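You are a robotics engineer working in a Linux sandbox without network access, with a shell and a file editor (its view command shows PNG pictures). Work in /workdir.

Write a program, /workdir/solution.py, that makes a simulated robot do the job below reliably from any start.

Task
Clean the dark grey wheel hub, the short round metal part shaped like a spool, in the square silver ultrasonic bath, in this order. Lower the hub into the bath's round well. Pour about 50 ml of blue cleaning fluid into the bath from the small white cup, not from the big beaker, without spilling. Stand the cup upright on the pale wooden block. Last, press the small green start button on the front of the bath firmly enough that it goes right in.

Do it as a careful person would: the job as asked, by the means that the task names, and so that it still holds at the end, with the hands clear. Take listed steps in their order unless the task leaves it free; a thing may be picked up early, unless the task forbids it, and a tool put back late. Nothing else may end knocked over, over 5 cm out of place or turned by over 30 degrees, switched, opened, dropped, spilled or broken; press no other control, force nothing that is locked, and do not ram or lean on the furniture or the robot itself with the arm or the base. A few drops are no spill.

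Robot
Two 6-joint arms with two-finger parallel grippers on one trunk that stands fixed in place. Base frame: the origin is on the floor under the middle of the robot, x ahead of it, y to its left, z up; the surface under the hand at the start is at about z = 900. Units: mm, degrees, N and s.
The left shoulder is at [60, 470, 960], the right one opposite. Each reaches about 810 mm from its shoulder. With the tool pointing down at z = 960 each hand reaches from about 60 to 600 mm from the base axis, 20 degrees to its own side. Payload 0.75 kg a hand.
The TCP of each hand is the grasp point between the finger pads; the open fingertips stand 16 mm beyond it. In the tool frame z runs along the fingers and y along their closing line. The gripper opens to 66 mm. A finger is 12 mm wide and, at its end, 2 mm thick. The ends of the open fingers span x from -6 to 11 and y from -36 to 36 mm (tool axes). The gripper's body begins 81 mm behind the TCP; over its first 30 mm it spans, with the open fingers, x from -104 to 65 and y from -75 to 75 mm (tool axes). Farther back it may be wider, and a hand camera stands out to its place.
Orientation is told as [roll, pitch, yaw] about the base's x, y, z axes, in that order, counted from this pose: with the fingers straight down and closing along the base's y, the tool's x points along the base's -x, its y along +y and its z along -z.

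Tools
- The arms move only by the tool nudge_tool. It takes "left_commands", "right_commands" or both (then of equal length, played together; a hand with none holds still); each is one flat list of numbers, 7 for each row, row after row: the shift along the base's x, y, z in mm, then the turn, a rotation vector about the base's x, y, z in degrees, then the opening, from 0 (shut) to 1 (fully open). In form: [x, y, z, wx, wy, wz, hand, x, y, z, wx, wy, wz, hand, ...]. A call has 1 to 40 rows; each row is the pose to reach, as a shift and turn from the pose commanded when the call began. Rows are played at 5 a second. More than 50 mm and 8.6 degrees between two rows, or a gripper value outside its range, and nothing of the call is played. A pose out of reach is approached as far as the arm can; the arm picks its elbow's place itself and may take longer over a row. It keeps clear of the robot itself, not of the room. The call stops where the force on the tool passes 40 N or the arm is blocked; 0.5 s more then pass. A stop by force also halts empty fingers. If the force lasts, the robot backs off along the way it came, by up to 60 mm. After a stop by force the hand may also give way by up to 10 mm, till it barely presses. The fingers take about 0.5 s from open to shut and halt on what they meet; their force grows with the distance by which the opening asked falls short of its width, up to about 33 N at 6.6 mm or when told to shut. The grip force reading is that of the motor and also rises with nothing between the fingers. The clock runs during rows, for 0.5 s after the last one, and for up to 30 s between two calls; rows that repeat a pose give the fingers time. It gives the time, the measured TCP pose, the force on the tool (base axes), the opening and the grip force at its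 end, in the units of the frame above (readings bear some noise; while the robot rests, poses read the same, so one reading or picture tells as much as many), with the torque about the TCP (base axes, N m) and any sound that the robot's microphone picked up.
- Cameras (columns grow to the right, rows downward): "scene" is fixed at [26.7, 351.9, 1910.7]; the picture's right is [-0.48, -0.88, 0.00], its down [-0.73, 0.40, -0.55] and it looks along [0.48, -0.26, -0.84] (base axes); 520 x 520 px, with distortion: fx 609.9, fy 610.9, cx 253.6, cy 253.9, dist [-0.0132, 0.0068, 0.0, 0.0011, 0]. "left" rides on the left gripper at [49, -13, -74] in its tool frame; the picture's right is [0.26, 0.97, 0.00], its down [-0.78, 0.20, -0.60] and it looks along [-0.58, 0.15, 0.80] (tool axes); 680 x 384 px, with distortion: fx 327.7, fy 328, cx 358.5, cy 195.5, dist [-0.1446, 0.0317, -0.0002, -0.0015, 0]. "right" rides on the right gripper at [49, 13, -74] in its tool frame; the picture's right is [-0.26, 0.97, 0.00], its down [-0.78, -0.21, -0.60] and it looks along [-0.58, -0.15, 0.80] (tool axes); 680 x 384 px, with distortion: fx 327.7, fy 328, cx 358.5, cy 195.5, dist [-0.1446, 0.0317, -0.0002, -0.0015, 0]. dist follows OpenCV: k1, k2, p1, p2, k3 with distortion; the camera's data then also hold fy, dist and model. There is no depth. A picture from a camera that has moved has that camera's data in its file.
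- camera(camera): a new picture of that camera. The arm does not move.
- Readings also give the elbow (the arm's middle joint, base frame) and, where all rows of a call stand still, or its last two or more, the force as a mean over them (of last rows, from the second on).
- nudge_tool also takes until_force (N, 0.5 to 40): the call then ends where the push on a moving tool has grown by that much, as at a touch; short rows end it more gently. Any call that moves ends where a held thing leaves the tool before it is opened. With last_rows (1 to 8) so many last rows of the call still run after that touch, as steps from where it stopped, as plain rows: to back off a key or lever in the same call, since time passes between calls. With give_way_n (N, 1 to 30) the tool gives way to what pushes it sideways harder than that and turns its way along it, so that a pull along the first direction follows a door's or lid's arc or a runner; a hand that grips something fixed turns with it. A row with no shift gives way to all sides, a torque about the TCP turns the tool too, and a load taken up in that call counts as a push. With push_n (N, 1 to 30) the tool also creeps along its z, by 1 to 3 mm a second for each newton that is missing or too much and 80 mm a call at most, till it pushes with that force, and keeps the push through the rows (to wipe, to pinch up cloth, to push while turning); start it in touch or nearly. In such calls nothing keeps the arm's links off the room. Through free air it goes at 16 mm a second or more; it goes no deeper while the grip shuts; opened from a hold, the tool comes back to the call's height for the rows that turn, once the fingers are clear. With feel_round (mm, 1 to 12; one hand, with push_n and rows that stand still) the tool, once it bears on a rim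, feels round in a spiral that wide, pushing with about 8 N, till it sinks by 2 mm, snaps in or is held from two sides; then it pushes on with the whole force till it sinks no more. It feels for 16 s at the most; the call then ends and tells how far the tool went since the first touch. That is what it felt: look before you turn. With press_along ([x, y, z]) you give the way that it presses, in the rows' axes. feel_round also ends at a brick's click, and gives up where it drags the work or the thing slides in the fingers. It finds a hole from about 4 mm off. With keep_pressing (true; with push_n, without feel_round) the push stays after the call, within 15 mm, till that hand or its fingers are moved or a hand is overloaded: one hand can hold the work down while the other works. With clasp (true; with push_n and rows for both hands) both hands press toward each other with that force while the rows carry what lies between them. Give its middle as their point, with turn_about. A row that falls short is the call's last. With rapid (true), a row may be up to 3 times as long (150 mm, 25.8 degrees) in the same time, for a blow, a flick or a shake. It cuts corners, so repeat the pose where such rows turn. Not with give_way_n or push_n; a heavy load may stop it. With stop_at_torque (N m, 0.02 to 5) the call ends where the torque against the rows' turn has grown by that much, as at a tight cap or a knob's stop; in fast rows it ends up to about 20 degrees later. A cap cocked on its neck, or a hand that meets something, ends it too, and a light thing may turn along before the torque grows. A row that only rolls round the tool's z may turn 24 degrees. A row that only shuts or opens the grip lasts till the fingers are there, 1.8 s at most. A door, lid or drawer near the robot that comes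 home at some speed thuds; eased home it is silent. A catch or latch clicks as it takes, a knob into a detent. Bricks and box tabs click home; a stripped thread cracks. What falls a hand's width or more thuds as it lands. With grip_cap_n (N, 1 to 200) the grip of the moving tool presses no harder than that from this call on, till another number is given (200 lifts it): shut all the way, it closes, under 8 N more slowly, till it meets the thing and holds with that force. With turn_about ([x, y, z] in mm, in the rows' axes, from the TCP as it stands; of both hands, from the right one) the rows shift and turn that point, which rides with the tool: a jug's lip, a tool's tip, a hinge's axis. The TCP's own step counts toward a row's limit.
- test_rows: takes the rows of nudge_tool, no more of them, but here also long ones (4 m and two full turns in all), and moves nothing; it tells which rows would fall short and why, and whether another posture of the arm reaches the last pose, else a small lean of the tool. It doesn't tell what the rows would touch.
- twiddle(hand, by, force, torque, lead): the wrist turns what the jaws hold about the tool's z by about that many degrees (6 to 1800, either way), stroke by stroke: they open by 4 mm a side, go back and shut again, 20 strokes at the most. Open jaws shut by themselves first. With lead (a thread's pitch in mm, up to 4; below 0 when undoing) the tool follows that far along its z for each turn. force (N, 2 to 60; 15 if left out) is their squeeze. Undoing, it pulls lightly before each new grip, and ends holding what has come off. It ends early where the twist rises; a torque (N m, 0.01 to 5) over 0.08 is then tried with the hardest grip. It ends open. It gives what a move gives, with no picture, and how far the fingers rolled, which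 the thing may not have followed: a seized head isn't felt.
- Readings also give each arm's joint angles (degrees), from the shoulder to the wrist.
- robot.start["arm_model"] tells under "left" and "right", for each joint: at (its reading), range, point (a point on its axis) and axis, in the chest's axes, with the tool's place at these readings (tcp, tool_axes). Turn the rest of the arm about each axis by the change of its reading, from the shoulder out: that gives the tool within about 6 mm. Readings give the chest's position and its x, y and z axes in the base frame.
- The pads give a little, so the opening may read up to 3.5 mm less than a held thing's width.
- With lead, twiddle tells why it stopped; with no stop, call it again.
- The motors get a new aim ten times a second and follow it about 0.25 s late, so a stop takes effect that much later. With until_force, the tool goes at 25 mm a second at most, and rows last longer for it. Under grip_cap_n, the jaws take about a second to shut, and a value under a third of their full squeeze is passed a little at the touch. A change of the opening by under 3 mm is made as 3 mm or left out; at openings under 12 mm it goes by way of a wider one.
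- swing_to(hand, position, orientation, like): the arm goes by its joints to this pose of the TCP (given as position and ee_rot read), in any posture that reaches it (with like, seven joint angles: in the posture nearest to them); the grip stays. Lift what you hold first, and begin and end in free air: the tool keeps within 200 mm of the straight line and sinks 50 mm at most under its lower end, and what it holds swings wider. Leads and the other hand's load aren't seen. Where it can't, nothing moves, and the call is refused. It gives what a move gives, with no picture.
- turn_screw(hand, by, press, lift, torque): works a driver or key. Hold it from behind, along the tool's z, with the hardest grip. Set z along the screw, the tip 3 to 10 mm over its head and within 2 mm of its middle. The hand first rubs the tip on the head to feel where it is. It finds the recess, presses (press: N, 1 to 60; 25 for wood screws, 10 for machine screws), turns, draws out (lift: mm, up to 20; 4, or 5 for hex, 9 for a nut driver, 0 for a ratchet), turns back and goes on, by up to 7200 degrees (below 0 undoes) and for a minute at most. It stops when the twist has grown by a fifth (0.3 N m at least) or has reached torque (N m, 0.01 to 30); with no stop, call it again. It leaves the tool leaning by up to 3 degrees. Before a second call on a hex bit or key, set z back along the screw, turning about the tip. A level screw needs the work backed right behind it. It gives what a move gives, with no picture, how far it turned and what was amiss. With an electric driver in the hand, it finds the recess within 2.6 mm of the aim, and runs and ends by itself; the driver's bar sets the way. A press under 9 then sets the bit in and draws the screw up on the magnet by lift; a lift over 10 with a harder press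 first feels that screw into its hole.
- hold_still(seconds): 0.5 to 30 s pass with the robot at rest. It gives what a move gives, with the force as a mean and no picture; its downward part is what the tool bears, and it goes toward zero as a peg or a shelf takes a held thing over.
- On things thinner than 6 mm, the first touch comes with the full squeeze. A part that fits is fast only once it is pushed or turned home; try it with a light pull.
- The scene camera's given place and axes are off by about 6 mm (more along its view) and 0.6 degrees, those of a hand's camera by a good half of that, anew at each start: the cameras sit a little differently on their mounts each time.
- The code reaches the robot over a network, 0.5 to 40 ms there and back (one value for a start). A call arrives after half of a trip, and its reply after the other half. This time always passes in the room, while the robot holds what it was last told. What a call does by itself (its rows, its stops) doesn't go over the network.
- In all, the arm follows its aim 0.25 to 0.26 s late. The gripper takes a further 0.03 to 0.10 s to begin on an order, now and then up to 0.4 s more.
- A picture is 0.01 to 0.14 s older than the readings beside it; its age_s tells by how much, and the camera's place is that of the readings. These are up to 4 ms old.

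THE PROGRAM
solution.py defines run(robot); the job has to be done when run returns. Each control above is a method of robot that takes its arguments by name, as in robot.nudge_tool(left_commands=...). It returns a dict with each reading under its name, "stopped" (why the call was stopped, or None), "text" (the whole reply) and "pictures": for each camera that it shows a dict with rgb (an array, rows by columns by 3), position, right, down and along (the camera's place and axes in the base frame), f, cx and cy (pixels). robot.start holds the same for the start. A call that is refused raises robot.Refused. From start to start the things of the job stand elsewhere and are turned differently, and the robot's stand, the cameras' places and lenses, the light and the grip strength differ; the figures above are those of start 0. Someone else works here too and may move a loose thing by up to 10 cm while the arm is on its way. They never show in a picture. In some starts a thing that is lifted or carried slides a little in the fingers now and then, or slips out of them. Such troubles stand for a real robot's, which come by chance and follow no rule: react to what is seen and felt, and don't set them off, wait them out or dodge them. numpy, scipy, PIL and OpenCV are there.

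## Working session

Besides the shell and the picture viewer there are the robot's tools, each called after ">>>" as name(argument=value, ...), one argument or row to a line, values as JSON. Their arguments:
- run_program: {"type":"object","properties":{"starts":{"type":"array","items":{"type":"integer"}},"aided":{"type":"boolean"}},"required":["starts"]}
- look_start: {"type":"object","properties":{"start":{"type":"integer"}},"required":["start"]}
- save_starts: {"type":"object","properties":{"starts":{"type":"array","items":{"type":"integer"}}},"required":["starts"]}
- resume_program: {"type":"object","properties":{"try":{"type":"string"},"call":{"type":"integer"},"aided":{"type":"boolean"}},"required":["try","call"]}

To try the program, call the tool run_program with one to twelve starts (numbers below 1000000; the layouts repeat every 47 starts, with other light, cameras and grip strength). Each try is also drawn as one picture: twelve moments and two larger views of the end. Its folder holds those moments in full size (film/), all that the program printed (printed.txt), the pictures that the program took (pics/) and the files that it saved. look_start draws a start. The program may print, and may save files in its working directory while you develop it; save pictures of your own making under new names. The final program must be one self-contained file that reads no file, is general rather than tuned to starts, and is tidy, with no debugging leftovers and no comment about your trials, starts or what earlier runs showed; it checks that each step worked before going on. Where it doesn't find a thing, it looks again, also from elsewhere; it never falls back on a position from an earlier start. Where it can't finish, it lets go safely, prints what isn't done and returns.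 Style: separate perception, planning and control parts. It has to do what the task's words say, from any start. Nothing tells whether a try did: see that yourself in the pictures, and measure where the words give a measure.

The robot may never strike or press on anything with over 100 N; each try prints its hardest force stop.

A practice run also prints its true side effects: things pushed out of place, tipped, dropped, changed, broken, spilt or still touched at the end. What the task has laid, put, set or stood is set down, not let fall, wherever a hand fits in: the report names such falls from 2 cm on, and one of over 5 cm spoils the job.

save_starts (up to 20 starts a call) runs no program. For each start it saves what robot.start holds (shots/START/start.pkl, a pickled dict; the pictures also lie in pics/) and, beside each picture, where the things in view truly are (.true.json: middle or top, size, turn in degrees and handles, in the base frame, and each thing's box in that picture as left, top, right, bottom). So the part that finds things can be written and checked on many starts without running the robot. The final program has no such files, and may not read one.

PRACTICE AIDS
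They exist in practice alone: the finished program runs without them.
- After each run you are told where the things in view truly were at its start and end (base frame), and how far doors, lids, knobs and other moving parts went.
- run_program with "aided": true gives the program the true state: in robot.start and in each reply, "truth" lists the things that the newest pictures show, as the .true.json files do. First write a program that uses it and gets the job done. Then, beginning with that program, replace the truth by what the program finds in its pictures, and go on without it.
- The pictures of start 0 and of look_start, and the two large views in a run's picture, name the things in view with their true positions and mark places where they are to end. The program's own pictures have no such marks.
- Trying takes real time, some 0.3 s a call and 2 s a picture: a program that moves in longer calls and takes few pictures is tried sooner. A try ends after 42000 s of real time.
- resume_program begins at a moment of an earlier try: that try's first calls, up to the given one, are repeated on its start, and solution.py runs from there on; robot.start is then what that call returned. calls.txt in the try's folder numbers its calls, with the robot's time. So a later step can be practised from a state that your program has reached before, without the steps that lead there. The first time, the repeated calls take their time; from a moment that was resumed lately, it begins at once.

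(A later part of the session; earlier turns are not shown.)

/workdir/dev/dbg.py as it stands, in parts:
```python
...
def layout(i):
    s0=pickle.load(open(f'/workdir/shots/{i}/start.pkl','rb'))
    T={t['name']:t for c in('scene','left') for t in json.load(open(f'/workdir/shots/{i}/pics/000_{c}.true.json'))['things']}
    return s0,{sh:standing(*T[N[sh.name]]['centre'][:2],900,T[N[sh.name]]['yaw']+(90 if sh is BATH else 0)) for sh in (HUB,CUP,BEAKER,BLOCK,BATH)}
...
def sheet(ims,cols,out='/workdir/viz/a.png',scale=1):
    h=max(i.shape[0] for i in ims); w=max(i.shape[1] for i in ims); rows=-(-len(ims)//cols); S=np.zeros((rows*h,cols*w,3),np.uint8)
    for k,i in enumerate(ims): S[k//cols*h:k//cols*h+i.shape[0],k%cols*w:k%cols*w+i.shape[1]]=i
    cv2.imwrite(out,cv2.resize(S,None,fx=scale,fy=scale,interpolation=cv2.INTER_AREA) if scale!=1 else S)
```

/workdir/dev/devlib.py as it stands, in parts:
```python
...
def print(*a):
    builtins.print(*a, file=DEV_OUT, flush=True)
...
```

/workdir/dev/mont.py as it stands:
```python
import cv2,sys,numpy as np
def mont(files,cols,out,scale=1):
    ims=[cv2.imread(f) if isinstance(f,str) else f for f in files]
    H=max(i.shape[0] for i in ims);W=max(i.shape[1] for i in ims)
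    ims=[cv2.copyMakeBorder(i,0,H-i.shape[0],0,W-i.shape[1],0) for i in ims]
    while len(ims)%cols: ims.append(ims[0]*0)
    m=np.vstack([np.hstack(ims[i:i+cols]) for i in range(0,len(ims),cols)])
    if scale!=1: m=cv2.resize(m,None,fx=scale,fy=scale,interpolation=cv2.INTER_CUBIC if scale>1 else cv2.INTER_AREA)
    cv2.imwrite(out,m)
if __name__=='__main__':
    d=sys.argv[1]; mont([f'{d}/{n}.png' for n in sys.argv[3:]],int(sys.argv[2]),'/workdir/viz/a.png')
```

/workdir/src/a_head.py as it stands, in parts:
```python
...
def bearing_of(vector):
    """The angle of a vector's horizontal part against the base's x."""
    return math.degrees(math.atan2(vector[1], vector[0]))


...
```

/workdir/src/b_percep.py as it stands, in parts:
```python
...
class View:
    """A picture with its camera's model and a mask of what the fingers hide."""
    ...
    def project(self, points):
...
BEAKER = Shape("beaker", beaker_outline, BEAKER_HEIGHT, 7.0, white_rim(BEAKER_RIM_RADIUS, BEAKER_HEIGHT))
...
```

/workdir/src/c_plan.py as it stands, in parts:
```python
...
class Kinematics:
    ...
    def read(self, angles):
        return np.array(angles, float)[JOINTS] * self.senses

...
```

```bash
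cd /workdir && cat src/e_job.py
```

```text
# ----------------------------------------------------------------------------
# Control: looking
# ----------------------------------------------------------------------------

LOOSE_AREA, BATH_AREA = ((170.0, -330.0), (660.0, 620.0)), ((450.0, -150.0), (830.0, 550.0))
WATCH_SPREAD = (50, 50, 3, 1, 1, 20)


def area_of(shape):
    return BATH_AREA if shape is BATH else LOOSE_AREA


class HandCamera:
    def __init__(self, robot, arm, things):
        self.robot, self.arm, self.things = robot, arm, things
        view = View(robot.start["pictures"][arm.side])
        self.mount = true_mount(view, arm.tool, arm.width) or arm.tool.inverse() @ view.pose

    def view(self):
        reply, tool = self.robot.camera(camera=self.arm.side), self.arm.tool
        view = View(reply["pictures"][self.arm.side])
        view.pose = tool @ self.mount
        hide_fingers(view, tool, self.arm.width)
        dev_pic(self.arm, self.arm.side, reply, view, "")  # DEV
        return view


class Eyes(HandCamera):
    """The working hand's camera; each look at a standing thing also corrects the arm's readings."""

    def __init__(self, robot, arm, things):
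        super().__init__(robot, arm, things)
        self.offsets = {}

    def look(self, shape, view=None, around=130.0, height=BENCH_Z):
        """Finds a standing thing near where it was last seen; tells whether it is there."""
        view, believed = view or self.view(), self.things[shape].upright(shape.pivot)
        sighting = locate(view, shape, believed.shifted(UP * (height - believed.at[2])), around, HAND_SPREAD)
        dev_fit(shape, sighting)  # DEV
        if sighting.support < SEEN or sighting.in_view < 0.25:
            return False
        if shape is CUP: print("  fluid", measure_fluid(view, sighting.pose))  # DEV
        calibration, seen = self.arm.calibration, self.arm.tool.inverse() @ sighting.pose
        noise = np.hypot([0.6, 0.6, 1.0 + length(seen.at) / 60], sighting.doubt[[4, 3, 2]])
        calibration.learn(self.arm.q, seen, height, noise)
        pose = self.arm.tool @ seen
        self.things[shape] = pose.upright(shape.pivot) if pose.lean > 2.0 else pose
        self.offsets[shape] = calibration.offsets
        print("     offsets", calibration.offsets.round(1), "now", pose.at.round(1), round(pose.lean, 1), "doubt", sighting.doubt.round(1))  # DEV
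        return True

    def recall(self, shape):
        """Goes back to the corrections that held where this thing was last looked at."""
        self.arm.calibration.offsets = self.offsets[shape]

    def held(self, shape, grip, view):
        """The tool in the frame of the thing that it holds; None if the picture is unclear."""
        sighting = locate_held(view, shape, self.arm.tool, grip)
        dev_fit(shape, sighting, "held")  # DEV
        return sighting.pose.inverse() @ self.arm.tool if sighting.support > SEEN else None


class Watch(HandCamera):
    """The idle hand's camera, which stands still and tells whether things have been moved."""

    def __init__(self, robot, arm, things):
        super().__init__(robot, arm, things)
        self.noted = {}

    def park(self):
        """Turns the camera to the bath and the block, and the bench round them."""
        kinematics, offsets = self.arm.kinematics, np.arange(-90, 91, 30)
        groups = [self.things[shape].place(lattice(offsets, offsets, heights))
                  for shape, heights in ((BATH, (40, 140)), (BLOCK, (20, 100))) if shape in self.things]
        self.arm.swing(kinematics.inverse(plan_watch(kinematics, self.view(), self.mount, groups)))
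        self.noted = {}

    def note(self, shape):
        """Keeps where this camera is as judged by a thing that the working hand has just looked at."""
        view, believed = self.view(), self.things[shape].upright(shape.pivot)
        yaws = [bearing_of(believed.axes[:, 0]) + turned for turned in (-5, 0, 5)]
        sighting = locate(view, shape, believed, 70.0, (50, 50, 20, 3, 3, 6), yaws)
        dev_fit(shape, sighting, "note")  # DEV
        self.noted.pop(shape, None)
        if sighting.support > SEEN:
            self.noted[shape] = believed @ sighting.pose.inverse() @ view.pose, sighting.support

    def view_by(self, shape, hidden):
        view = self.view()
        view.pose = self.noted[shape][0]
        for points in hidden:
            view.hide(points)
        dev_pose(view)  # DEV
        return view

    def moved(self, shape, hidden):
        """Tells whether a noted thing now stands elsewhere, and takes up its new place."""
        if shape not in self.noted:
            return False
        view, believed, support = self.view_by(shape, hidden), self.things[shape].upright(shape.pivot), self.noted[shape][1]
        sighting = refine(view, shape, believed, WATCH_SPREAD, 4)
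        dev_fit(shape, sighting, "check")  # DEV
        if sighting.support < 0.85 * support:
            found = search(view, shape, believed.at[:2] - 120, believed.at[:2] + 120, [BENCH_Z], WATCH_SPREAD)
            dev_fit(shape, found, "search")  # DEV
            if found.support > max(sighting.support + 0.1, SEEN) and found.in_view > 0.3:
                sighting = found
        if sighting.support < SEEN or length((sighting.pose.at - believed.at)[:2]) < 6:
            return False
        self.things[shape] = standing(*sighting.pose.at[:2], believed.at[2], bearing_of(sighting.pose.axes[:, 0]))
        return True

    def sees_cup_on_block(self):
        if BLOCK not in self.noted:
            return False
        sighting = refine(self.view_by(BLOCK, []), CUP, self.things[CUP].upright(), (15, 15, 3, 2, 2, 1), 8)
        dev_fit(CUP, sighting, "stands")  # DEV
        return sighting.support > SEEN and on_block(self.things[BLOCK], sighting.pose)


def on_block(block, cup):
    x, y, z = block.upright(BLOCK.pivot).local(cup.at)
    return cup.lean < 8 and abs(z - BLOCK_HEIGHT) < 12 and np.all(np.abs([x, y]) < BLOCK_HALF - 12)


# ----------------------------------------------------------------------------
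# Control: the steps of the job
# ----------------------------------------------------------------------------

DOSE, DOSE_SHORTFALL = 50.0, 12.0
POUR_LAG = 5.5  # ml that a brisk pour leaves in the cup beyond what it keeps at rest
POUR_RATE, POUR_MARGIN = 35.0, 16.0
BRISK = 3.0
HUB_FORCE, CUP_FORCE = 200.0, 16.0
FIRM_PINCH, LEAST_PINCH = 7.8, 6.0  # mm of the bearing between the fingers
DOWNWARD_VIEWS, ROLLED_VIEWS = (5, 15, -5, 25, 35), (45, 55, 65, 75, 35)


def required(plan, what):
    if plan is None:
        raise Setback("there is no way to " + what)
    return plan


class Job:
    def __init__(self, robot):
        self.robot, self.things = robot, {}
        self.arm = Arm(robot, "left")
        self.kinematics = self.arm.kinematics
        self.eyes, self.watch = Eyes(robot, self.arm, self.things), Watch(robot, Arm(robot, "right"), self.things)
        self.side = 1  # to which side of the arm's plane the hand swings when it holds the cup
        self.held = self.grip = self.grip_width = self.taken_from = None
        self.full = self.volume = self.ending = None

    # Finding things

    def survey(self, shapes):
        """Finds things roughly with the scene camera, with the arm out of its sight lines."""
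        aside = self.kinematics.swung(self.arm.home, 45.0)
        if self.things:
            self.arm.travel(aside, HUB_TRAVEL_Z)
        else:
            self.arm.swing(self.kinematics.inverse(aside))
        reply = self.robot.camera(camera="scene")
        view = View(reply["pictures"]["scene"])
        dev_pic(self.arm, "scene", reply, view, "")  # DEV
        for shape in shapes:
            sighting = search(view, shape, *area_of(shape), [BENCH_Z], SCENE_SPREAD)
            dev_fit(shape, sighting)  # DEV
            self.things.pop(shape, None)
            if sighting.support > SEEN - 0.05:
                self.things[shape] = sighting.pose

    def sweep(self, shape):
        """Seeks a thing all over the bench with the hand's camera."""
        (low, high), sightings = np.array(area_of(shape)), []
        for share in (0.75, 0.5, 0.25):
            point = np.array([(low[0] + high[0]) / 2, low[1] + share * (high[1] - low[1]), BENCH_Z])
            pose = plan_view(self.kinematics, self.eyes.mount, self.things, point, 380, DOWNWARD_VIEWS)
            if pose:
                self.arm.travel(pose, HUB_TRAVEL_Z)
                sightings.append(search(self.eyes.view(), shape, np.maximum(point[:2] - 260, low),
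                                        np.minimum(point[:2] + 260, high), BENCH_Z + np.array([0, -18, 18]), HAND_SPREAD))
                dev_fit(shape, sightings[-1], "sweep")  # DEV
        if sightings and best_seen(sightings).support > SEEN:
            self.things[shape] = best_seen(sightings).pose

    def visit(self, shape, distance, side=0, height=BENCH_Z):
        """Looks at a thing from close by; tells whether it is there."""
        point, mount = self.things[shape].place(shape.pivot * 0.7), self.eyes.mount
        pose = (side and plan_view(self.kinematics, mount, self.things, point, distance, ROLLED_VIEWS, side)
                or plan_view(self.kinematics, mount, self.things, point, distance, DOWNWARD_VIEWS))
        if pose:
            self.arm.travel(pose, TRAVEL_Z)
        return bool(pose) and self.eyes.look(shape, height=height)

    def find(self, shape, distance, side=0):
        """Visits a thing; if it is not where it was, seeks it from above and then all over the bench."""
        for seek in (None, lambda: self.survey([shape]), lambda: self.sweep(shape)):
            if seek:
                seek()
            if shape in self.things and self.visit(shape, distance, side):
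                return
        raise Setback("the %s is nowhere to be seen" % shape.name)

    def confirm(self, shape):
        """Looks at the thing that the hand is closing in on; it must not have gone from its place."""
        former = self.things[shape]
        if not self.eyes.look(shape, around=20.0) or length((self.things[shape].at - former.at)[:2]) > 12:
            raise Setback("the %s is no longer where it was" % shape.name)

    def in_the_way(self):
        """What the working hand and its load hide from the watching camera."""
        tool = self.arm.tool
        return [hand_points(tool, self.arm.width), (tool @ self.grip.inverse()).place(CUP_BODY if self.held is CUP else HUB_BODY)]

    # Taking and letting go

    def take(self, shape, force, width):
        """Shuts the fingers on a thing and lifts it."""
        arm = self.arm
        arm.grip(force)
        print("width", arm.width, arm.reply["left_grasp_force"])  # DEV
        if abs(arm.width - width) > 5:
            raise Setback("the fingers have missed the " + shape.name)
        self.held, self.taken_from = shape, (self.things[shape].at, bearing_of(arm.tool.axes[:, 2]))
        self.grip, self.grip_width = self.things.pop(shape).inverse() @ arm.tool, arm.width
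        arm.move(arm.tool.shifted(30 * UP), pace=0.6)
        self.check_grip()

    def check_grip(self):
        """Sees how the held thing sits now; if the picture is unclear, the fingers must not have felt it slide."""
        if self.arm.width < 20:
            raise Setback("the %s has slipped out" % self.held.name)
        view = self.eyes.view()
        grip = self.eyes.held(self.held, self.grip, view)
        if grip:
            self.grip, self.grip_width = grip, self.arm.width
        elif abs(self.arm.width - self.grip_width) > 1.0:
            raise Setback("the %s has slid in the fingers" % self.held.name)
        print("     grip", self.grip.at.round(1), "tilt %.1f" % (180 - self.grip.lean), "width", self.arm.width, "t", self.arm.reply["t"], "pinch", pinched_height(self.grip))  # DEV
        return view

    def release(self, opening):
        """The motion that lets go of the thing where it stands."""
        self.things[self.held], self.held = self.arm.tool @ self.grip.inverse(), None
        return Motion(self.arm).relax().fingers(opening, 1)

    def let_go(self):
        """Sets down what the hand still holds where it was taken from, and draws the hand back."""
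        arm = self.arm
        if self.held and arm.width > 20:
            self.eyes.recall(self.held)
            spot, heading = self.taken_from
            for _ in range(2):
                arm.travel(turned_to(self.grip, heading).shifted(spot + 25 * UP), HUB_TRAVEL_Z, within=3.0)
                self.grip = self.eyes.held(self.held, self.grip, self.eyes.view()) or self.grip
            arm.lower(turned_to(self.grip, heading).shifted(spot))
            arm.perform(self.release(FULL_OPENING), free=False)
        self.held = None
        motion = Motion(arm).fingers(FULL_OPENING, 1)
        arm.perform(motion.through(withdrawn(self.kinematics, arm.tool)) if arm.tool.at[2] < TRAVEL_Z else motion)

    # The steps

    def look_round(self):
        self.survey([BATH, HUB, CUP, BLOCK, BEAKER])
        self.find(BATH, 400)
        if not self.succeeds(lambda: self.find(BEAKER, 280)):
            self.things.pop(BEAKER, None)
        self.watch.park()

    def take_hub(self, tilt):
        arm, things = self.arm, self.things
        self.find(HUB, 220)
        if CUP in things and not self.eyes.look(CUP):
            self.survey([CUP, BEAKER])
            self.find(HUB, 220)
        grip = hub_grip(required(plan_hub_grip(self.kinematics, things, tilt), "reach the hub"), tilt)
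        arm.move(backed(on(things[HUB], grip), 45, 15), within=3.0)
        self.confirm(HUB)
        arm.opening = HUB_OPENING
        arm.move(backed(on(things[HUB], grip), 0, 15), within=1.5)
        self.confirm(HUB)
        for _ in range(5):
            arm.move(backed(on(things[HUB], grip), 0, 7), within=1.3)
            arm.move(backed(on(things[HUB], grip), 0, -2.5), free=False)
            self.confirm(HUB)
            print("  off", (about_z(-bearing_of(grip.axes[:, 2])) @ (arm.tool.at - on(things[HUB], grip).at)).round(1), "pinch", pinched_height(things[HUB].inverse() @ arm.tool))  # DEV
            if pinched_height(things[HUB].inverse() @ arm.tool) > FIRM_PINCH:
                break
        self.take(HUB, HUB_FORCE, 2 * BEARING_RADIUS - 1)
        if pinched_height(self.grip) < LEAST_PINCH:
            raise Setback("the hub sits badly in the fingers")

    def way_into_well(self, grip):
        return required(plan_well(self.kinematics, self.things[BATH], grip, self.side)[1], "reach into the well")

    def lower_hub(self):
        arm, things = self.arm, self.things
        if self.taken_from and self.sees_hub_in_well():
            return
        if CUP in things:
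            self.side = (plan_cup_grip(self.kinematics, things) or (0, 1))[1]
        tilt = required(plan_hub_tilt(self.kinematics, things[BATH], self.side), "reach into the well")
        over = self.way_into_well(hub_grip(0, tilt))[0]
        arm.travel(over.shifted(25 * UP - 110 * self.kinematics.outward(over.at)), HUB_TRAVEL_Z)
        if not self.eyes.look(BATH):
            self.find(BATH, 400)
        self.watch.note(BATH)
        self.take_hub(tilt)
        self.eyes.recall(BATH)
        low_way = plan_low_carry(self.kinematics, things, arm.tool, self.grip) if {CUP, BEAKER} <= set(things) else []
        print("  low way", [p.at.round(0) for p in low_way])  # DEV
        if low_way:
            arm.move(*low_way)
            self.check_grip()
        for _ in range(3):
            arm.travel(self.way_into_well(self.grip)[0], HUB_TRAVEL_Z, pace=1.8)
            self.check_grip()
            if not self.watch.moved(BATH, self.in_the_way()):
                break
        way = self.way_into_well(self.grip)
        arm.move(*way[:-1], pace=0.8, slack=20.0)
        if not arm.lower(way[-1]):
            arm.move(*way[-2::-1], pace=0.8, slack=20.0)
            raise Setback("the well's floor does not bear the hub")
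        self.check_grip()
        arm.perform(self.release(HUB_OPENING + 4), free=False)
        arm.move(*way[-2::-1], pace=0.8, slack=20.0)
        arm.opening = FULL_OPENING
        if not self.sees_hub_in_well():
            raise Setback("the hub is not to be seen in the well")

    def sees_hub_in_well(self):
        floor = self.things[BATH].upright().shifted(WELL_FLOOR_Z * UP)
        if HUB not in self.things or length(self.things[HUB].at - floor.at) > WELL_FLOOR_RADIUS:
            self.things[HUB] = floor
        if any(self.visit(HUB, distance, side, floor.at[2]) for distance, side in ((240, self.side), (260, 0))):
            return length(self.things[HUB].at - floor.at) < WELL_FLOOR_RADIUS
        del self.things[HUB]
        return False

    def take_cup(self):
        arm, things = self.arm, self.things
        self.find(BLOCK, 220, self.side)
        self.watch.note(BLOCK)
        self.find(BATH, 260, self.side)
        self.watch.note(BATH)
        self.find(CUP, 200, self.side)
        heading, self.side = required(plan_cup_grip(self.kinematics, things, (self.side, -self.side)), "reach the cup")
        grip = cup_grip(heading)
        required(plan_ending(self.kinematics, things, grip, self.side), "reach the block and the button")
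        arm.travel(backed(on(things[CUP], grip), 20, 70), TRAVEL_Z, within=3.0)
        self.confirm(CUP)
        for back, up, within in ((50, 20, 2.0), (30, 0, 1.2), (0, 0, 1.2)):
            arm.move(backed(on(things[CUP], grip), back, up), within=within, pace=0.5)
            self.confirm(CUP)
            print("  off", (backed(on(things[CUP], grip), back, up).local(arm.tool.at)).round(1))  # DEV
        self.take(CUP, CUP_FORCE, 2 * CUP_FOOT_RADIUS + 2)

    def gauge(self):
        """Measures the fluid in the held cup."""
        view = self.check_grip()
        self.volume = required(measure_fluid(view, self.arm.tool @ self.grip.inverse()), "see the fluid")
        print("  fluid", round(self.volume, 1), "cup lean", round((self.arm.tool @ self.grip.inverse()).lean, 1), dev_true("cup", "tilt"))  # DEV

    def aim_pour(self, dose):
        """Brings the cup over the well and tips it till the fluid nears its lip; gives the pour."""
        arm, kinematics = self.arm, self.kinematics
        self.eyes.recall(BATH)
        for _ in range(3):
            first, last = tilt_keeping(self.volume), tilt_keeping(self.volume - dose - POUR_LAG)
            tilts = [first - POUR_MARGIN, first - 3, (first + last) / 2, last + 1]
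            pour = required(plan_pour(kinematics, self.things, self.grip, self.side, tilts), "pour into the well")
            arm.travel(before_pour(kinematics, pour), TRAVEL_Z, pace=0.9)
            self.gauge()
            slid = length(self.grip.at - pour.grip.at) + abs(self.grip.lean - pour.grip.lean)
            if not self.watch.moved(BATH, self.in_the_way()) and slid < 5:
                break
        self.plan_ending()
        arm.move(replace(pour, grip=self.grip).tool(tilt_keeping(self.volume) - POUR_MARGIN), within=3.0, pace=0.5, slack=35.0)
        self.check_grip()
        print("  cup lean", round((self.arm.tool @ self.grip.inverse()).lean, 1), dev_true("cup", "tilt"))  # DEV
        return Pour(arm.tool, self.grip, self.side)

    def plan_ending(self):
        """Plans beforehand what follows the pour, so that the filled bath is started without delay."""
        self.watch.moved(BLOCK, self.in_the_way())
        self.ending = required(plan_ending(self.kinematics, self.things, self.grip, self.side), "reach the block and the button")

    def stand_poses(self):
        return stand_poses(self.kinematics, self.grip, self.ending.spot, self.ending.heading)

    def pour(self):
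        arm, kinematics = self.arm, self.kinematics
        self.take_cup()
        self.gauge()
        dev_checkpoint(self, "pour")  # DEV
        for _ in range(3):
            pour = self.aim_pour(DOSE - (self.full - self.volume if self.full else 0.0))
            self.full = self.full or self.volume
            last = tilt_keeping(self.full - DOSE - POUR_LAG)
            over = required(self.stand_poses(), "reach the block")[0]
            say("POUR t", arm.reply["t"], "V %.1f last %.1f" % (self.volume, last))  # DEV
            last = dev_last(tilt_keeping(self.volume) - POUR_MARGIN, last)  # DEV
            way = route(kinematics, arm.tool, over, TRAVEL_Z)
            motion = Motion(arm).relax().roll(pour.tool(last), POUR_RATE).hold(3).through(way[0], pace=BRISK, slack=TRAVEL_SLACK)
            self.eyes.recall(BLOCK)
            arm.move(*way[1:], pace=BRISK, slack=TRAVEL_SLACK, after=motion)
            self.gauge()
            say("LEFT %.1f poured %.1f" % (self.volume, self.full - self.volume), "t", arm.reply["t"])  # DEV
            if DEV_DRY: return  # DEV
            if self.full - self.volume > DOSE - DOSE_SHORTFALL or self.volume < 5:
                return
        raise Setback("too little has been poured")

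    def stand_cup(self):
        arm, kinematics = self.arm, self.kinematics
        if not self.held:
            self.take_cup()
        for _ in range(4):
            poses = not self.watch.moved(BLOCK, self.in_the_way()) and self.stand_poses()
            if poses and length((arm.tool.at - poses[0].at)[:2]) < 25:
                break
            self.plan_ending()
            self.eyes.recall(BLOCK)
            arm.travel(self.stand_poses()[0], TRAVEL_Z)
            self.check_grip()
        else:
            raise Setback("the cup does not come over the block")
        if not arm.lower(poses[1], pace=1.0):
            raise Setback("the block does not bear the cup")
        arm.move(withdrawn(kinematics, arm.tool), pace=1.5, slack=30.0, after=self.release(FULL_OPENING))
        self.eyes.recall(BATH)
        arm.travel(before_button(self.things[BATH].upright(), self.ending.press), TRAVEL_Z - 30, pace=BRISK)
        if not self.watch.sees_cup_on_block() and not (self.visit(CUP, 220, 0, BENCH_Z + BLOCK_HEIGHT)
                                                       and on_block(self.things[BLOCK], self.things[CUP])):
            raise Setback("the cup is not seen standing on the block")

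    def press_button(self):
        arm, things, axes = self.arm, self.things, self.ending.press
        for _ in range(3):
            ready = before_button(things[BATH].upright(), axes)
            if length(arm.tool.at - ready.at) > 25:
                arm.travel(ready, TRAVEL_Z)
            if not self.eyes.look(BATH, around=20.0):
                self.find(BATH, 400)
                axes = required(plan_press(self.kinematics, things)[1], "reach the button")
            elif length(arm.tool.at - before_button(things[BATH], axes).at) < 30:
                break
        else:
            raise Setback("the button is not to be seen")
        bath, arm.sounds = things[BATH], []
        motion = Motion(arm).fingers(0.0).through(press_pose(bath, axes, -14.0), pace=1.0)
        for depth in (7.0, 11.0, 15.0, 19.0):
            arm.perform(motion.through(press_pose(bath, axes, depth), pace=0.6), free=False, grip_cap_n=200.0)
            say("PRESS", depth, bath.local(arm.tool.at).round(1) - bath.local(press_pose(bath, axes).at).round(1), arm.sounds, arm.reply["left_force"], "t", arm.reply["t"])  # DEV
            motion = Motion(arm)
            if any("click" in sound for sound in arm.sounds):
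                break
        arm.perform(motion.through(press_pose(bath, axes, depth + 2.5)).through(before_button(bath, axes), pace=1.5))
        if not any("click" in sound for sound in arm.sounds):
            raise Setback("the button has not clicked")

    def succeeds(self, action):
        try:
            action()
        except Setback as setback:
            print("Setback:", setback)
            say("SETBACK", self.arm.reply["t"], setback)  # DEV
            return False
        return True

    def attempt(self, step, tries):
        """Tries a step till it works; after a setback the hand lets go and draws back."""
        for _ in range(tries):
            if self.succeeds(step):
                return True
            if not any(self.succeeds(self.let_go) for _ in range(3)):
                break
        return False


def run(robot):
    job = Job(robot)
    steps = [("find the bath", job.look_round, 2), ("lower the hub into the well", job.lower_hub, 5),
             ("pour the fluid", job.pour, 4), ("stand the cup on the block", job.stand_cup, 2),
             ("press the start button", job.press_button, 3)]
    for done, (_, step, tries) in enumerate(steps):
        if not job.attempt(step, tries):
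            print("Not done:", "; ".join(name for name, _, _ in steps[done:]))
            say("NOT DONE", steps[done][0])  # DEV
            return
    print("The hub is in the bath, the fluid poured, the cup on the block and the bath started.")
    say("DONE t", job.arm.reply["t"])  # DEV
```

```bash
cd /workdir && sed -n 160,260p src/c_plan.py; cat dev/t_well.py; cat dev/sub.py; ls dev; ls tries 2>/dev/null | tail; ls
```

```text
            pose = self.kinematics.forward(q + offsets) @ seen
            return np.r_[np.degrees(pose.axes[:2, 2]), pose.at[2] - height]

        self.covariance += np.diag(self.DOUBT ** 2) * 0.2 * min(np.abs(q - self.last).sum() / 150, 1.0)
        slopes = np.stack([(faults(self.offsets + 0.1 * step) - faults(self.offsets)) / 0.1 for step in np.eye(6)], 1)
        fault, expected = faults(self.offsets), slopes @ self.covariance @ slopes.T + np.diag(noise) ** 2
        surprise = fault @ np.linalg.solve(expected, fault)
        gain = self.covariance @ slopes.T @ np.linalg.inv(expected) * min(1.0, 12.0 / max(surprise, 1e-6))
        self.offsets = self.offsets - gain @ fault
        self.covariance -= gain @ slopes @ self.covariance
        self.last = q


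# ----------------------------------------------------------------------------
# Planning: clearance
# ----------------------------------------------------------------------------

def lattice(xs, ys, zs):
    return np.array([(x, y, z) for x in xs for y in ys for z in zs], float)


CABINET_EDGE = np.array([680.0, 1280.0])  # x and z of the lower front edge of the cabinets over the bench
HAND_BODY = np.vstack([
    lattice((-32, 26), np.linspace(-75, 75, 7), (-78, -120)),  # the fingers' rail
    lattice((-26, 26), (-35, 0, 35), (-150, -185, -220)),  # the wrist
    lattice((50,), (-22, 0, 22), (-62, -82)), lattice((66,), (-22, 0, 22), (-71,)),  # the camera
    [(x, y, z) for x, z in ((-107, -113), (-98, -87), (-80, -78), (-90, -122), (-72, -130)) for y in (-22, 22)]])  # the bracket
HUB_BODY = np.vstack([ring(HUB_RADIUS, z, 0, 16)[:, :3] for z in (0.0, 42.0)])
CUP_BODY = np.vstack([ring(CUP_FOOT_RADIUS, 0.0, 0, 16)[:, :3], ring(CUP_RIM_RADIUS, CUP_HEIGHT, 0, 16)[:, :3]])


def hand_points(tool, opening):
    blade = np.vstack([FINGER_BLADE, (FINGER_BLADE[[0, 1]] + FINGER_BLADE[[6, 5]]) / 2, FINGER_ROOT])
    return tool.place(np.vstack([HAND_BODY, finger_points(blade, 1, opening), finger_points(blade, -1, opening)]))


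def arm_points(kinematics, tool, opening):
    wrist, elbow = tool.at - tool.axes[:, 2] * kinematics.hand, kinematics.elbow(kinematics.inverse(tool))
    forearm = wrist + np.linspace(0, 0.7, 5)[:, None] * (elbow - wrist) - 35 * UP
    sideways = 30 * np.cross(kinematics.outward(wrist), UP)
    return np.vstack([hand_points(tool, opening), forearm + sideways, forearm - sideways])


def gaps(shape, pose, points):
    """How far each point is from a standing thing; below zero inside it."""
    local = pose.upright().local(points)
    radius, above = np.linalg.norm(local[:, :2], axis=1), local[:, 2] - shape.height
    if shape in (BLOCK, BATH):
        beyond = np.abs(local[:, :2]) - (BLOCK_HALF if shape is BLOCK else (-PANEL_X, BATH_HALF))
        beside = np.linalg.norm(np.maximum(beyond, 0), axis=1) + np.minimum(beyond.max(1), 0)
        if shape is BATH:
            beside = np.maximum(beside, WELL_RADIUS - 3 - radius)
    else:
        beside = radius - (BEAKER_RIM_RADIUS if shape is BEAKER else CUP_RIM_RADIUS)
    return np.hypot(np.maximum(beside, 0), np.maximum(above, 0)) + np.minimum(np.maximum(beside, above), 0)


def headroom(points):
    short = CABINET_EDGE - points[:, ::2]
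    return (np.linalg.norm(np.maximum(short, 0), axis=1) + np.minimum(short.max(1), 0)).min()


def clearance(points, things, skip=()):
    return min(100.0, headroom(points), *[gaps(shape, pose, points).min() for shape, pose in things.items() if shape not in skip])


def ducked(kinematics, pose, pivot, above):
    """The pose, pitched up about a point till the hand, even so much higher, keeps off the cabinets."""
    for angle in range(0, 21, 2):
        tipped = kinematics.pitched(pose, pivot, angle)
        if headroom(tipped.place(HAND_BODY) + above * UP) > 24:
            break
    return tipped


def merit(kinematics, poses, opening, things, skip=()):
    """How good a row of tool poses is: by its clearance, then by its joints' room; None if out of reach."""
    spare = min(kinematics.spare(pose) for pose in poses)
    if spare <= -1:
        return None
    room = clearance(np.vstack([arm_points(kinematics, pose, opening) for pose in poses]), things, skip)
    bend = min(kinematics.bend(pose) for pose in poses)
    return min(room, 15.0) + 0.2 * min(room, 40.0) + 0.3 * min(spare, 12.0) + 0.1 * min(bend, EASY_BEND)


def best_of(options):
    """The plan with the highest merit among (merit, plan) pairs; None if there is none."""
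    options = [option for option in options if option[0] is not None]
    return max(options, key=lambda option: option[0])[1] if options else None


# ----------------------------------------------------------------------------
# Planning: hand poses for the steps
# ----------------------------------------------------------------------------

HUB_OPENING, CUP_GRIP_TILT, PRESS_TILT = 40.0, 45.0, 56.0
TRAVEL_Z, HUB_TRAVEL_Z, CROSSING_REACH, HUB_OFF_MIDDLE = 1105.0, 1135.0, 620.0, 37.0
ROLLED_SWINGS = (20, 12, 28, 36, 45, 55)  # heading against the arm's plane; without it the last joint is at its end


def hub_grip(heading, tilt):
exec(open('/workdir/dev/dbg.py').read())
class R:
    def __init__(s,st): s.start=st
for a in sys.argv[1:]:
    i,dx=(list(map(int,a.split('+')))+[0])[:2]
    s0,th=layout(i); A=Arm(R(s0),'left'); K=A.kinematics; A.false_forces=[45]*9; th[BATH]=th[BATH].shifted(2.5*th[BATH].axes[:,0]+[dx,0,0])
    side=plan_cup_grip(K,th)[1]; tilt=plan_hub_tilt(K,th[BATH],side)
    if not tilt: print(a,'none'); continue
    g=hub_grip(plan_hub_grip(K,th,tilt),tilt); tool=on(th[HUB],g).shifted(27*UP); del th[HUB]
    low=plan_low_carry(K,th,tool,g); val,way=plan_well(K,th[BATH],g,side)
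    def at(pose): A.q=A.command=K.inverse(pose)
    def chk(m,body=HUB_BODY):
        q=np.array([A.q]+[r[:6] for r in m.rows]); q=resampled(q,np.arange(len(q)),np.arange(0,len(q)-1,.33)); P=[K.forward(r) for r in q]
        return 'n%d head %.0f hand %.0f load %.0f z%.0f'%(len(m.rows),min(headroom(p.place(HAND_BODY)) for p in P),min(min(gaps(s,t,arm_points(K,p,40)).min() for s,t in th.items()) for p in P),min(min(gaps(s,t,(p@g.inverse()).place(body)).min() for s,t in th.items()) for p in P),max(p.at[2] for p in P))
    at(low[-1] if low else tool); o1=chk(Motion(A).through(*route(K,A.tool,way[0],HUB_TRAVEL_Z),pace=1.8,slack=100))
    at(way[0]); o2=chk(Motion(A).through(*way,pace=.8,slack=20)); at(way[-1]); o3=chk(Motion(A).through(*way[-2::-1],pace=.8,slack=20))
    print(a,'x%.0f d%.0f'%(th[BATH].at[0],K.distance(th[BATH].at)),'low',len(low),'tilt',tilt,'leans',[round((w@g.inverse()).lean) for w in way],'bends',[round(K.bend(w)) for w in way],'|',o1,'|',o2,'|',o3,flush=True)
def sub(p,old,new):
    s=open(p).read(); assert s.count(old)==1,(p,old,s.count(old)); open(p,'w').write(s.replace(old,new))
H,V,P,C,J=['/workdir/src/'+n for n in('a_head.py','b_percep.py','c_plan.py','d_control.py','e_job.py')]
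base.py
build.py
cal_bath.py
dbg.py
devlib.py
dry.py
e1.py
e2.py
e3.py
fine.py
fl.py
fl2.py
force.py
fric.py
held.py
kchk.py
kin.py
leads.py
m1.py
m2.py
m3.py
m4.py
m5.py
mk.sh
mont.py
mv.py
mvs.py
rows.py
scn.py
show.py
slides.py
sub.py
t2.py
t3.py
t_held.py
t_low.py
t_plan.py
t_press.py
t_scene.py
t_well.py
top.py
vis.py
x_calm.py
x_hub.py
x_ik.py
x_pour.py
x_press.py
x_stop.py
x_watch.py
zoom.py
dev
old
pics
runs
shots
solution.py
src
start0
tab.py
viz
```

```bash
cd /workdir && cat dev/dbg.py | head -80; time python3 dev/t_well.py 0 3 9 11 15 16 17 26 30 34 4 6; diff old/src6/c_plan.py src/c_plan.py
```

```text
import sys,json,pickle,time,glob
sys.path.insert(0,'/workdir/dev')
from mont import mont
exec(''.join(open(f).read() for f in sorted(glob.glob('/workdir/src/*.py'))))
np.set_printoptions(linewidth=200,suppress=True)
N={'hub':'wheel hub with a proud bearing','cup':'degreaser cup','beaker':'beaker of cleaning fluid','block':'pine offcut','bath':'ultrasonic bath'}
SH={s.name:s for s in (HUB,CUP,BEAKER,BLOCK,BATH)}
def draw(v,outline_of,pose,size=380,crop=True,gamma=1,im=None):
    o=outline_of(pose.local(v.pose.at)); px,n=trace(v,pose,o); off,st=nearest_edges(v,px,n,o[:,6].astype(int),2); ok=(abs(off)<1)&(st>FAINT_EDGE); sh=v.shows(px)
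    if im is None: im=(255*(v.rgb[...,::-1]/255)**gamma).astype('uint8')
    if crop and sh.any():
        c=(px[sh].max(0)+px[sh].min(0))/2; h=(px[sh].max(0)-px[sh].min(0)).max()*.65; s=size/2/h; M=np.array([[s,0,size/2-s*c[0]],[0,s,size/2-s*c[1]]])
        im=cv2.warpAffine(im,M,(size,size),flags=cv2.INTER_CUBIC); px=px@M[:,:2].T+M[:,2]
    im=im.copy()
    for p,k,s in zip(px,ok,sh): cv2.circle(im,(int(p[0]*16),int(p[1]*16)),20,(255,128,0) if not s else (0,255,0) if k else (0,0,255),-1,cv2.LINE_AA,4)
    return im
def layout(i):
    s0=pickle.load(open(f'/workdir/shots/{i}/start.pkl','rb'))
    T={t['name']:t for c in('scene','left') for t in json.load(open(f'/workdir/shots/{i}/pics/000_{c}.true.json'))['things']}
    return s0,{sh:standing(*T[N[sh.name]]['centre'][:2],900,T[N[sh.name]]['yaw']+(90 if sh is BATH else 0)) for sh in (HUB,CUP,BEAKER,BLOCK,BATH)}
def rundir(run): return run if '/' in str(run) else sorted(glob.glob('/workdir/runs/%03d_start%s'%(int(str(run).split('.')[0]),str(run).split('.')[1] if '.' in str(run) else '*')))[0]
def load(run): return pickle.load(open(rundir(run)+'/log.pkl','rb'))
def pics(run): return [e for e in load(run) if e['kind']=='pic']
def view_of(e):
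    p=dict(e['pic']); p['rgb']=cv2.imdecode(p['rgb'],1); v=View(p); v.pose=Pose(*e['pose'])
    if e['camera']!='scene': hide_fingers(v,Pose(*e['tool']),e['width'])
    return v
def sheet(ims,cols,out='/workdir/viz/a.png',scale=1):
    h=max(i.shape[0] for i in ims); w=max(i.shape[1] for i in ims); rows=-(-len(ims)//cols); S=np.zeros((rows*h,cols*w,3),np.uint8)
    for k,i in enumerate(ims): S[k//cols*h:k//cols*h+i.shape[0],k%cols*w:k%cols*w+i.shape[1]]=i
    cv2.imwrite(out,cv2.resize(S,None,fx=scale,fy=scale,interpolation=cv2.INTER_AREA) if scale!=1 else S)
0 x729 d700 low 1 tilt 40 leans [31, 24, 5, 2, 0] bends [58, 53, 15, 15, 15] | n11 head 35 hand 43 load 21 z1132 | n78 head 13 hand -3 load 13 z1129 | n78 head 13 hand 8 load 11 z1133
3 x699 d696 low 0 tilt 35 leans [23, 18, 5, 2, 0] bends [48, 44, 15, 15, 15] | n19 head 35 hand 55 load 21 z1133 | n75 head 18 hand 2 load 12 z1133 | n76 head 17 hand 11 load 8 z1136
9 x651 d657 low 1 tilt 35 leans [16, 12, 5, 2, 0] bends [38, 38, 27, 27, 27] | n15 head 29 hand 30 load 23 z1167 | n37 head 22 hand 3 load 14 z1135 | n34 head 21 hand 12 load 13 z1147
11 x704 d696 low 1 tilt 35 leans [23, 18, 5, 2, 0] bends [48, 44, 15, 15, 15] | n11 head 31 hand 52 load 21 z1132 | n75 head 14 hand 2 load 12 z1133 | n76 head 15 hand 11 load 8 z1136
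15 x721 d692 low 2 tilt 40 leans [31, 24, 5, 2, 0] bends [58, 53, 13, 13, 13] | n11 head 34 hand 45 load 22 z1133 | n89 head 11 hand 1 load 13 z1129 | n90 head 13 hand 7 load 13 z1132
16 x707 d670 low 1 tilt 35 leans [25, 18, 5, 2, 0] bends [50, 43, 11, 11, 11] | n10 head 35 hand 45 load 21 z1133 | n96 head 15 hand 3 load 14 z1132 | n96 head 14 hand 12 load 11 z1135
17 x686 d710 low 1 tilt 40 leans [19, 14, 5, 2, 0] bends [39, 35, 14, 14, 14] | n15 head 32 hand 29 load 14 z1162 | n67 head 20 hand -1 load 12 z1150 | n68 head 18 hand 7 load 10 z1154
26 x710 d716 low 1 tilt 40 leans [26, 18, 6, 3, 1] bends [49, 42, 11, 11, 11] | n15 head 36 hand 40 load 20 z1132 | n87 head 15 hand -1 load 12 z1131 | n88 head 15 hand 8 load 10 z1135
30 x700 d708 low 1 tilt 40 leans [21, 16, 5, 2, 0] bends [42, 38, 11, 11, 11] | n13 head 30 hand 54 load 22 z1147 | n88 head 17 hand -2 load 12 z1152 | n89 head 17 hand 8 load 11 z1157
34 x716 d709 low 0 tilt 40 leans [18, 13, 6, 3, 1] bends [35, 30, 15, 15, 15] | n24 head 30 hand 67 load 20 z1183 | n59 head 24 hand 1 load 13 z1154 | n60 head 23 hand 8 load 9 z1146
4 x618 d644 low 1 tilt 30 leans [12, 8, 5, 2, 0] bends [22, 22, 22, 22, 22] | n24 head 67 hand 43 load 19 z1196 | n7 head 67 hand 5 load 14 z1136 | n10 head 66 hand 15 load 14 z1140
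6 x629 d709 low 1 tilt 40 leans [11, 8, 5, 2, 0] bends [15, 15, 15, 15, 15] | n28 head 55 hand 48 load 20 z1218 | n7 head 55 hand -1 load 13 z1135 | n10 head 55 hand 7 load 14 z1140
180a181
> CABINET_EDGE = np.array([680.0, 1280.0])  # x and z of the lower front edge of the cabinets over the bench
185c186
<     [(x, y, z) for x, z in ((-107, -113), (-98, -87), (-80, -78), (-72, -130)) for y in (-22, 22)]])  # the bracket
---
>     [(x, y, z) for x, z in ((-107, -113), (-98, -87), (-80, -78), (-90, -122), (-72, -130)) for y in (-22, 22)]])  # the bracket
215a217,221
> def headroom(points):
>     short = CABINET_EDGE - points[:, ::2]
>     return (np.linalg.norm(np.maximum(short, 0), axis=1) + np.minimum(short.max(1), 0)).min()
> 
> 
217c223,232
<     return min([gaps(shape, pose, points).min() for shape, pose in things.items() if shape not in skip] + [100.0])
---
>     return min(100.0, headroom(points), *[gaps(shape, pose, points).min() for shape, pose in things.items() if shape not in skip])
> 
> 
> def ducked(kinematics, pose, pivot, above):
>     """The pose, pitched up about a point till the hand, even so much higher, keeps off the cabinets."""
>     for angle in range(0, 21, 2):
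>         tipped = kinematics.pitched(pose, pivot, angle)
>         if headroom(tipped.place(HAND_BODY) + above * UP) > 24:
>             break
>     return tipped
353,355c368,372
<                 way = [kinematics.raised(down, pivot, rise) for rise in (98, 70, 45, 20)] + [down]
<                 room = min(gaps(BATH, bath, hand_points(pose, HUB_OPENING)).min() for pose in way)
<                 value = min(room, 18.0) - 0.7 * lean - 0.03 * abs(swing) + 0.15 * aside
---
>                 way = [ducked(kinematics, kinematics.raised(down, pivot, rise), pivot + rise * UP, above)
>                        for rise, above in ((100, 60), (70, 10), (45, 10), (20, 10))] + [down]
>                 room = min(clearance(hand_points(pose, HUB_OPENING), {BATH: bath}) for pose in way)
>                 value = (min(room, 18.0) - 0.7 * lean - 0.03 * abs(swing) + 0.15 * aside
>                          - 0.4 * max((way[0] @ grip.inverse()).lean - 14, 0))
360a378,402
> def plan_low_carry(kinematics, things, tool, grip):
>     """Tool poses that take the lifted hub toward the bath, low over the bench and wide of everything.
> 
>     From their end the way up to the well does not pass over the cup.  There are none if no such way is clear.
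>     """
>     def room(pose):
>         return clearance(np.vstack([hand_points(pose, HUB_OPENING), (pose @ grip.inverse()).place(HUB_BODY)]), things)
> 
>     bath, least, options = things[BATH].upright(), min(room(tool) - 3, 28.0), []
>     for x, y, swing in lattice(range(-180, -360, -35), range(-150, 151, 25), (0, 20, 40)):
>         spot = np.r_[bath.place([x, y, 0])[:2], (tool @ grip.inverse()).at[2]]
>         end = turned_to(grip, kinematics.heading(spot) + swing).shifted(spot)
>         if room(end) < 28 or kinematics.spare(end) < 0:
>             continue
>         off_cup = gaps(CUP, things[CUP], np.linspace(spot, bath.at + 30 * UP, 12)).min()
>         value = min(off_cup, 80) - 0.4 * math.hypot(x, y) - 0.2 * swing
>         corner = kinematics.swung(tool, 0.8 * (kinematics.heading(end.at) - kinematics.heading(tool.at)))
>         options += [(value + min(room(end), 45), [end]), (value + min(room(end), room(corner), 45) - 5, [corner, end])]
>     for _, poses in sorted(options, key=lambda option: -option[0]):
>         way = [q for a, b in zip([tool] + poses, poses) for q in kinematics.way(kinematics.inverse(a), b)]
>         if all(room(kinematics.forward(q)) > least for q in way):
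>             return poses
>     return []
> 
> 
432c474
<     down = kinematics.leaned(turned_to(grip, heading).shifted(spot), spot, 7)
---
>     down = kinematics.leaned(turned_to(grip, heading).shifted(spot), spot, 14)
real	0m11.409s
user	0m11.571s
sys	0m0.036s
```

```bash
cd /workdir && python3 - <<'E'
exec(open('/workdir/dev/dbg.py').read())
for i in range(40):
    s0,th=layout(i)
    print(i,' '.join('%s(%.0f,%.0f,%.0f)'%(s.name[:5],p.at[0],p.at[1],bearing_of(p.axes[:,0])) for s,p in th.items()))
E
```

```text
0 hub(323,132,-153) cup(503,85,18) beake(468,430,90) block(335,-29,12) bath(727,265,-21)
1 hub(276,215,82) cup(373,142,-171) beake(418,380,90) block(477,-117,79) bath(581,247,-1)
2 hub(304,142,-8) cup(496,-6,54) beake(418,330,90) block(287,-102,-165) bath(670,187,-18)
3 hub(308,50,142) cup(413,79,157) beake(468,330,90) block(369,-111,-96) bath(697,195,-5)
4 hub(272,101,65) cup(461,-15,-42) beake(418,330,90) block(476,-155,36) bath(616,150,0)
5 hub(313,223,-1) cup(415,65,-111) beake(418,380,90) block(311,-48,-8) bath(616,200,0)
6 hub(251,119,112) cup(415,-11,-160) beake(418,280,90) block(446,-209,-92) bath(627,48,-13)
7 hub(309,169,3) cup(311,75,72) beake(418,380,90) block(451,-65,-84) bath(646,183,-2)
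8 hub(289,196,97) cup(438,114,-128) beake(418,380,90) block(289,-27,102) bath(628,256,-18)
9 hub(307,212,171) cup(460,129,167) beake(418,380,90) block(272,50,-59) bath(649,183,2)
10 hub(310,259,-48) cup(425,111,88) beake(418,430,90) block(449,-82,-92) bath(616,250,0)
11 hub(371,128,-2) cup(497,102,-131) beake(468,380,90) block(323,-11,121) bath(702,207,-7)
12 hub(322,116,141) cup(514,61,87) beake(418,380,90) block(293,-73,-26) bath(692,261,-14)
13 hub(311,75,130) cup(446,16,5) beake(468,380,90) block(497,-145,-77) bath(643,134,-18)
14 hub(302,170,-161) cup(263,33,132) beake(418,330,90) block(450,-93,-173) bath(557,145,7)
15 hub(260,208,31) cup(455,167,66) beake(418,480,90) block(441,36,-3) bath(719,267,-9)
16 hub(264,292,-117) cup(283,189,179) beake(418,480,90) block(403,29,160) bath(705,297,-9)
17 hub(271,68,-71) cup(495,-4,-20) beake(418,280,90) block(302,-75,160) bath(684,136,3)
18 hub(301,226,96) cup(400,132,147) beake(418,430,90) block(316,-22,175) bath(634,307,-6)
19 hub(290,211,-87) cup(339,86,-109) beake(418,380,90) block(399,-33,170) bath(640,77,-5)
20 hub(278,153,-21) cup(424,77,17) beake(418,380,90) block(457,-133,64) bath(657,290,3)
21 hub(326,185,30) cup(477,145,-167) beake(468,380,90) block(367,-75,-171) bath(652,144,1)
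22 hub(260,89,4) cup(389,85,30) beake(418,380,90) block(279,-66,150) bath(579,98,-20)
23 hub(253,96,-151) cup(384,26,-145) beake(418,280,90) block(267,-121,75) bath(616,100,0)
24 hub(286,90,144) cup(468,121,-147) beake(418,380,90) block(260,-116,94) bath(674,178,6)
25 hub(313,224,9) cup(449,138,144) beake(418,380,90) block(276,61,-156) bath(616,200,0)
26 hub(369,74,96) cup(501,80,-15) beake(468,330,90) block(364,-85,97) bath(708,172,-24)
27 hub(306,112,161) cup(503,204,32) beake(468,380,90) block(330,-53,-58) bath(688,165,-2)
28 hub(274,95,-152) cup(433,187,164) beake(418,380,90) block(474,-41,-174) bath(660,157,-13)
29 hub(282,113,-37) cup(498,37,32) beake(418,380,90) block(283,-65,144) bath(667,299,-1)
30 hub(345,171,-84) cup(352,262,179) beake(468,430,90) block(438,1,-80) bath(698,168,-12)
31 hub(249,124,-178) cup(402,183,168) beake(418,380,90) block(316,-45,31) bath(575,166,6)
32 hub(293,183,-33) cup(401,86,46) beake(418,380,90) block(329,-65,-140) bath(644,125,-14)
33 hub(294,119,-15) cup(413,151,-18) beake(418,380,90) block(324,-26,-76) bath(579,191,2)
34 hub(270,69,79) cup(404,134,-170) beake(418,330,90) block(397,-95,62) bath(714,202,-18)
35 hub(249,165,17) cup(360,128,31) beake(418,330,90) block(464,-120,-42) bath(701,219,-24)
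36 hub(364,131,171) cup(483,52,-165) beake(518,380,90) block(513,-88,-9) bath(676,139,-12)
37 hub(274,93,-167) cup(443,109,115) beake(418,330,90) block(292,-39,-9) bath(676,224,-7)
38 hub(350,171,-14) cup(519,74,-122) beake(468,430,90) block(342,-19,-141) bath(666,250,0)
39 hub(341,195,145) cup(308,80,164) beake(468,380,90) block(478,-85,-74) bath(679,258,2)
```

```bash
cd /workdir && python3 - <<'E'
exec(open('/workdir/dev/dbg.py').read())
ims=[]
for i in (15,16,0,34):
    s0,th=layout(i)
    v=View(s0['pictures']['scene']); im=np.ascontiguousarray(s0['pictures']['scene']['rgb'][...,::-1]).copy()
    for x,z,c in ((680,1280,(0,0,255)),(730,1280,(0,255,0))):
        for p in v.project(np.array([[x,y,z] for y in range(-400,800,25)],float)):
            cv2.circle(im,(int(p[0]),int(p[1])),1,c,-1)
    ims.append(im)
sheet(ims,2)
E
ls runs/ | tail -30; ls runs/022_start15
```

```text
016_start6
016_start7
017_start1
017_start2
017_start3
018_start0
018_start1
018_start4
018_start5
018_start6
018_start7
019_start7
020_start1
020_start6
021_start10
021_start11
021_start12
021_start13
021_start4
021_start6
021_start8
021_start9
022_start14
022_start15
022_start16
022_start17
022_start22
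022_start4
022_start6
022_start9
calls.txt
film.png
log.pkl
out.txt
printed.txt
solution.py
```

View /workdir/viz/a.png

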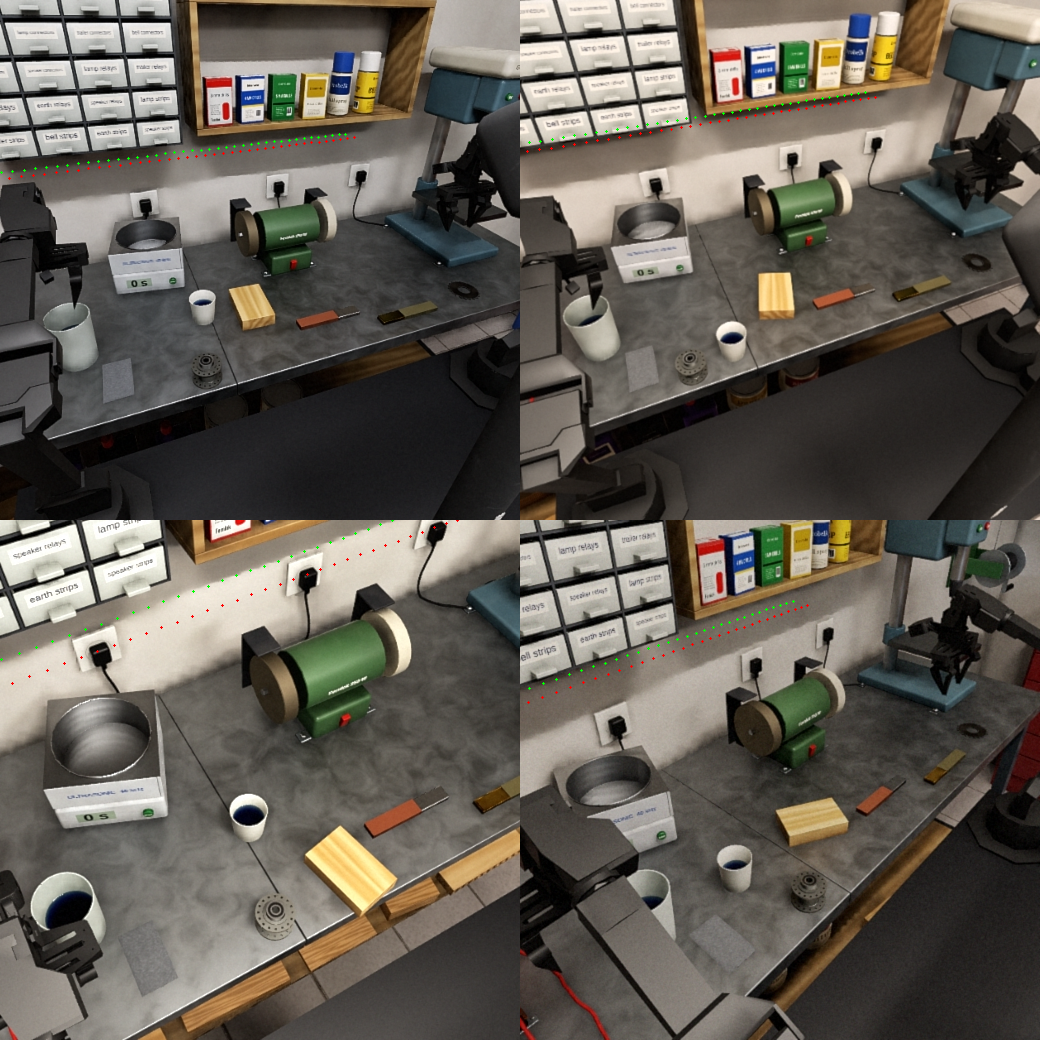

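```bash
cd /workdir && python3 - <<'E'
exec(open('/workdir/dev/dbg.py').read())
ims=[]
for i in (15,16,0,34,3,9,11,17,26,30,35,12,36,37,2,24):
    s0,th=layout(i)
    v=View(s0['pictures']['scene']); im=np.ascontiguousarray(s0['pictures']['scene']['rgb'][...,::-1]).copy()
    x=th[BEAKER].at[0]+267
    ys=np.arange(600,-200,-3.); zs=np.arange(1450,1200,-1.5)
    P=np.array([[x,y,z] for z in zs for y in ys]); p=v.project(P).reshape(len(zs),len(ys),2).astype('float32')
    r=cv2.remap(im,p[...,0],p[...,1],cv2.INTER_LINEAR)
    for z in (1280,1300,1320,1340): 
        k=int((1450-z)/1.5); r[k,::6]=(0,0,255)
    cv2.putText(r,str(i),(5,160),0,.5,(0,255,0),1)
    ims.append(r)
sheet(ims,4)
E
grep -n "stop\|Setback" runs/022_start15/out.txt | head
```

```text
29:  !! 39.0 {'stopped': 'stopped in row 20 (left hand): the force on the tool passed its limit at 82 N (the readings are from after the stop); the commanded pose is now the measured one'}
30:  !! 40.1 {'stopped': 'stopped (left hand): the force on the tool passed its limit at 40 N (the readings are from after the stop); the commanded pose is now the measured one'}
31:Setback: stopped in row 20 (left hand): the force on the tool passed its limit at 82 N (the readings are from after the stop); the commanded pose is now the measured one
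32:SETBACK 40.1 stopped in row 20 (left hand): the force on the tool passed its limit at 82 N (the readings are from after the stop); the commanded pose is now the measured one
```

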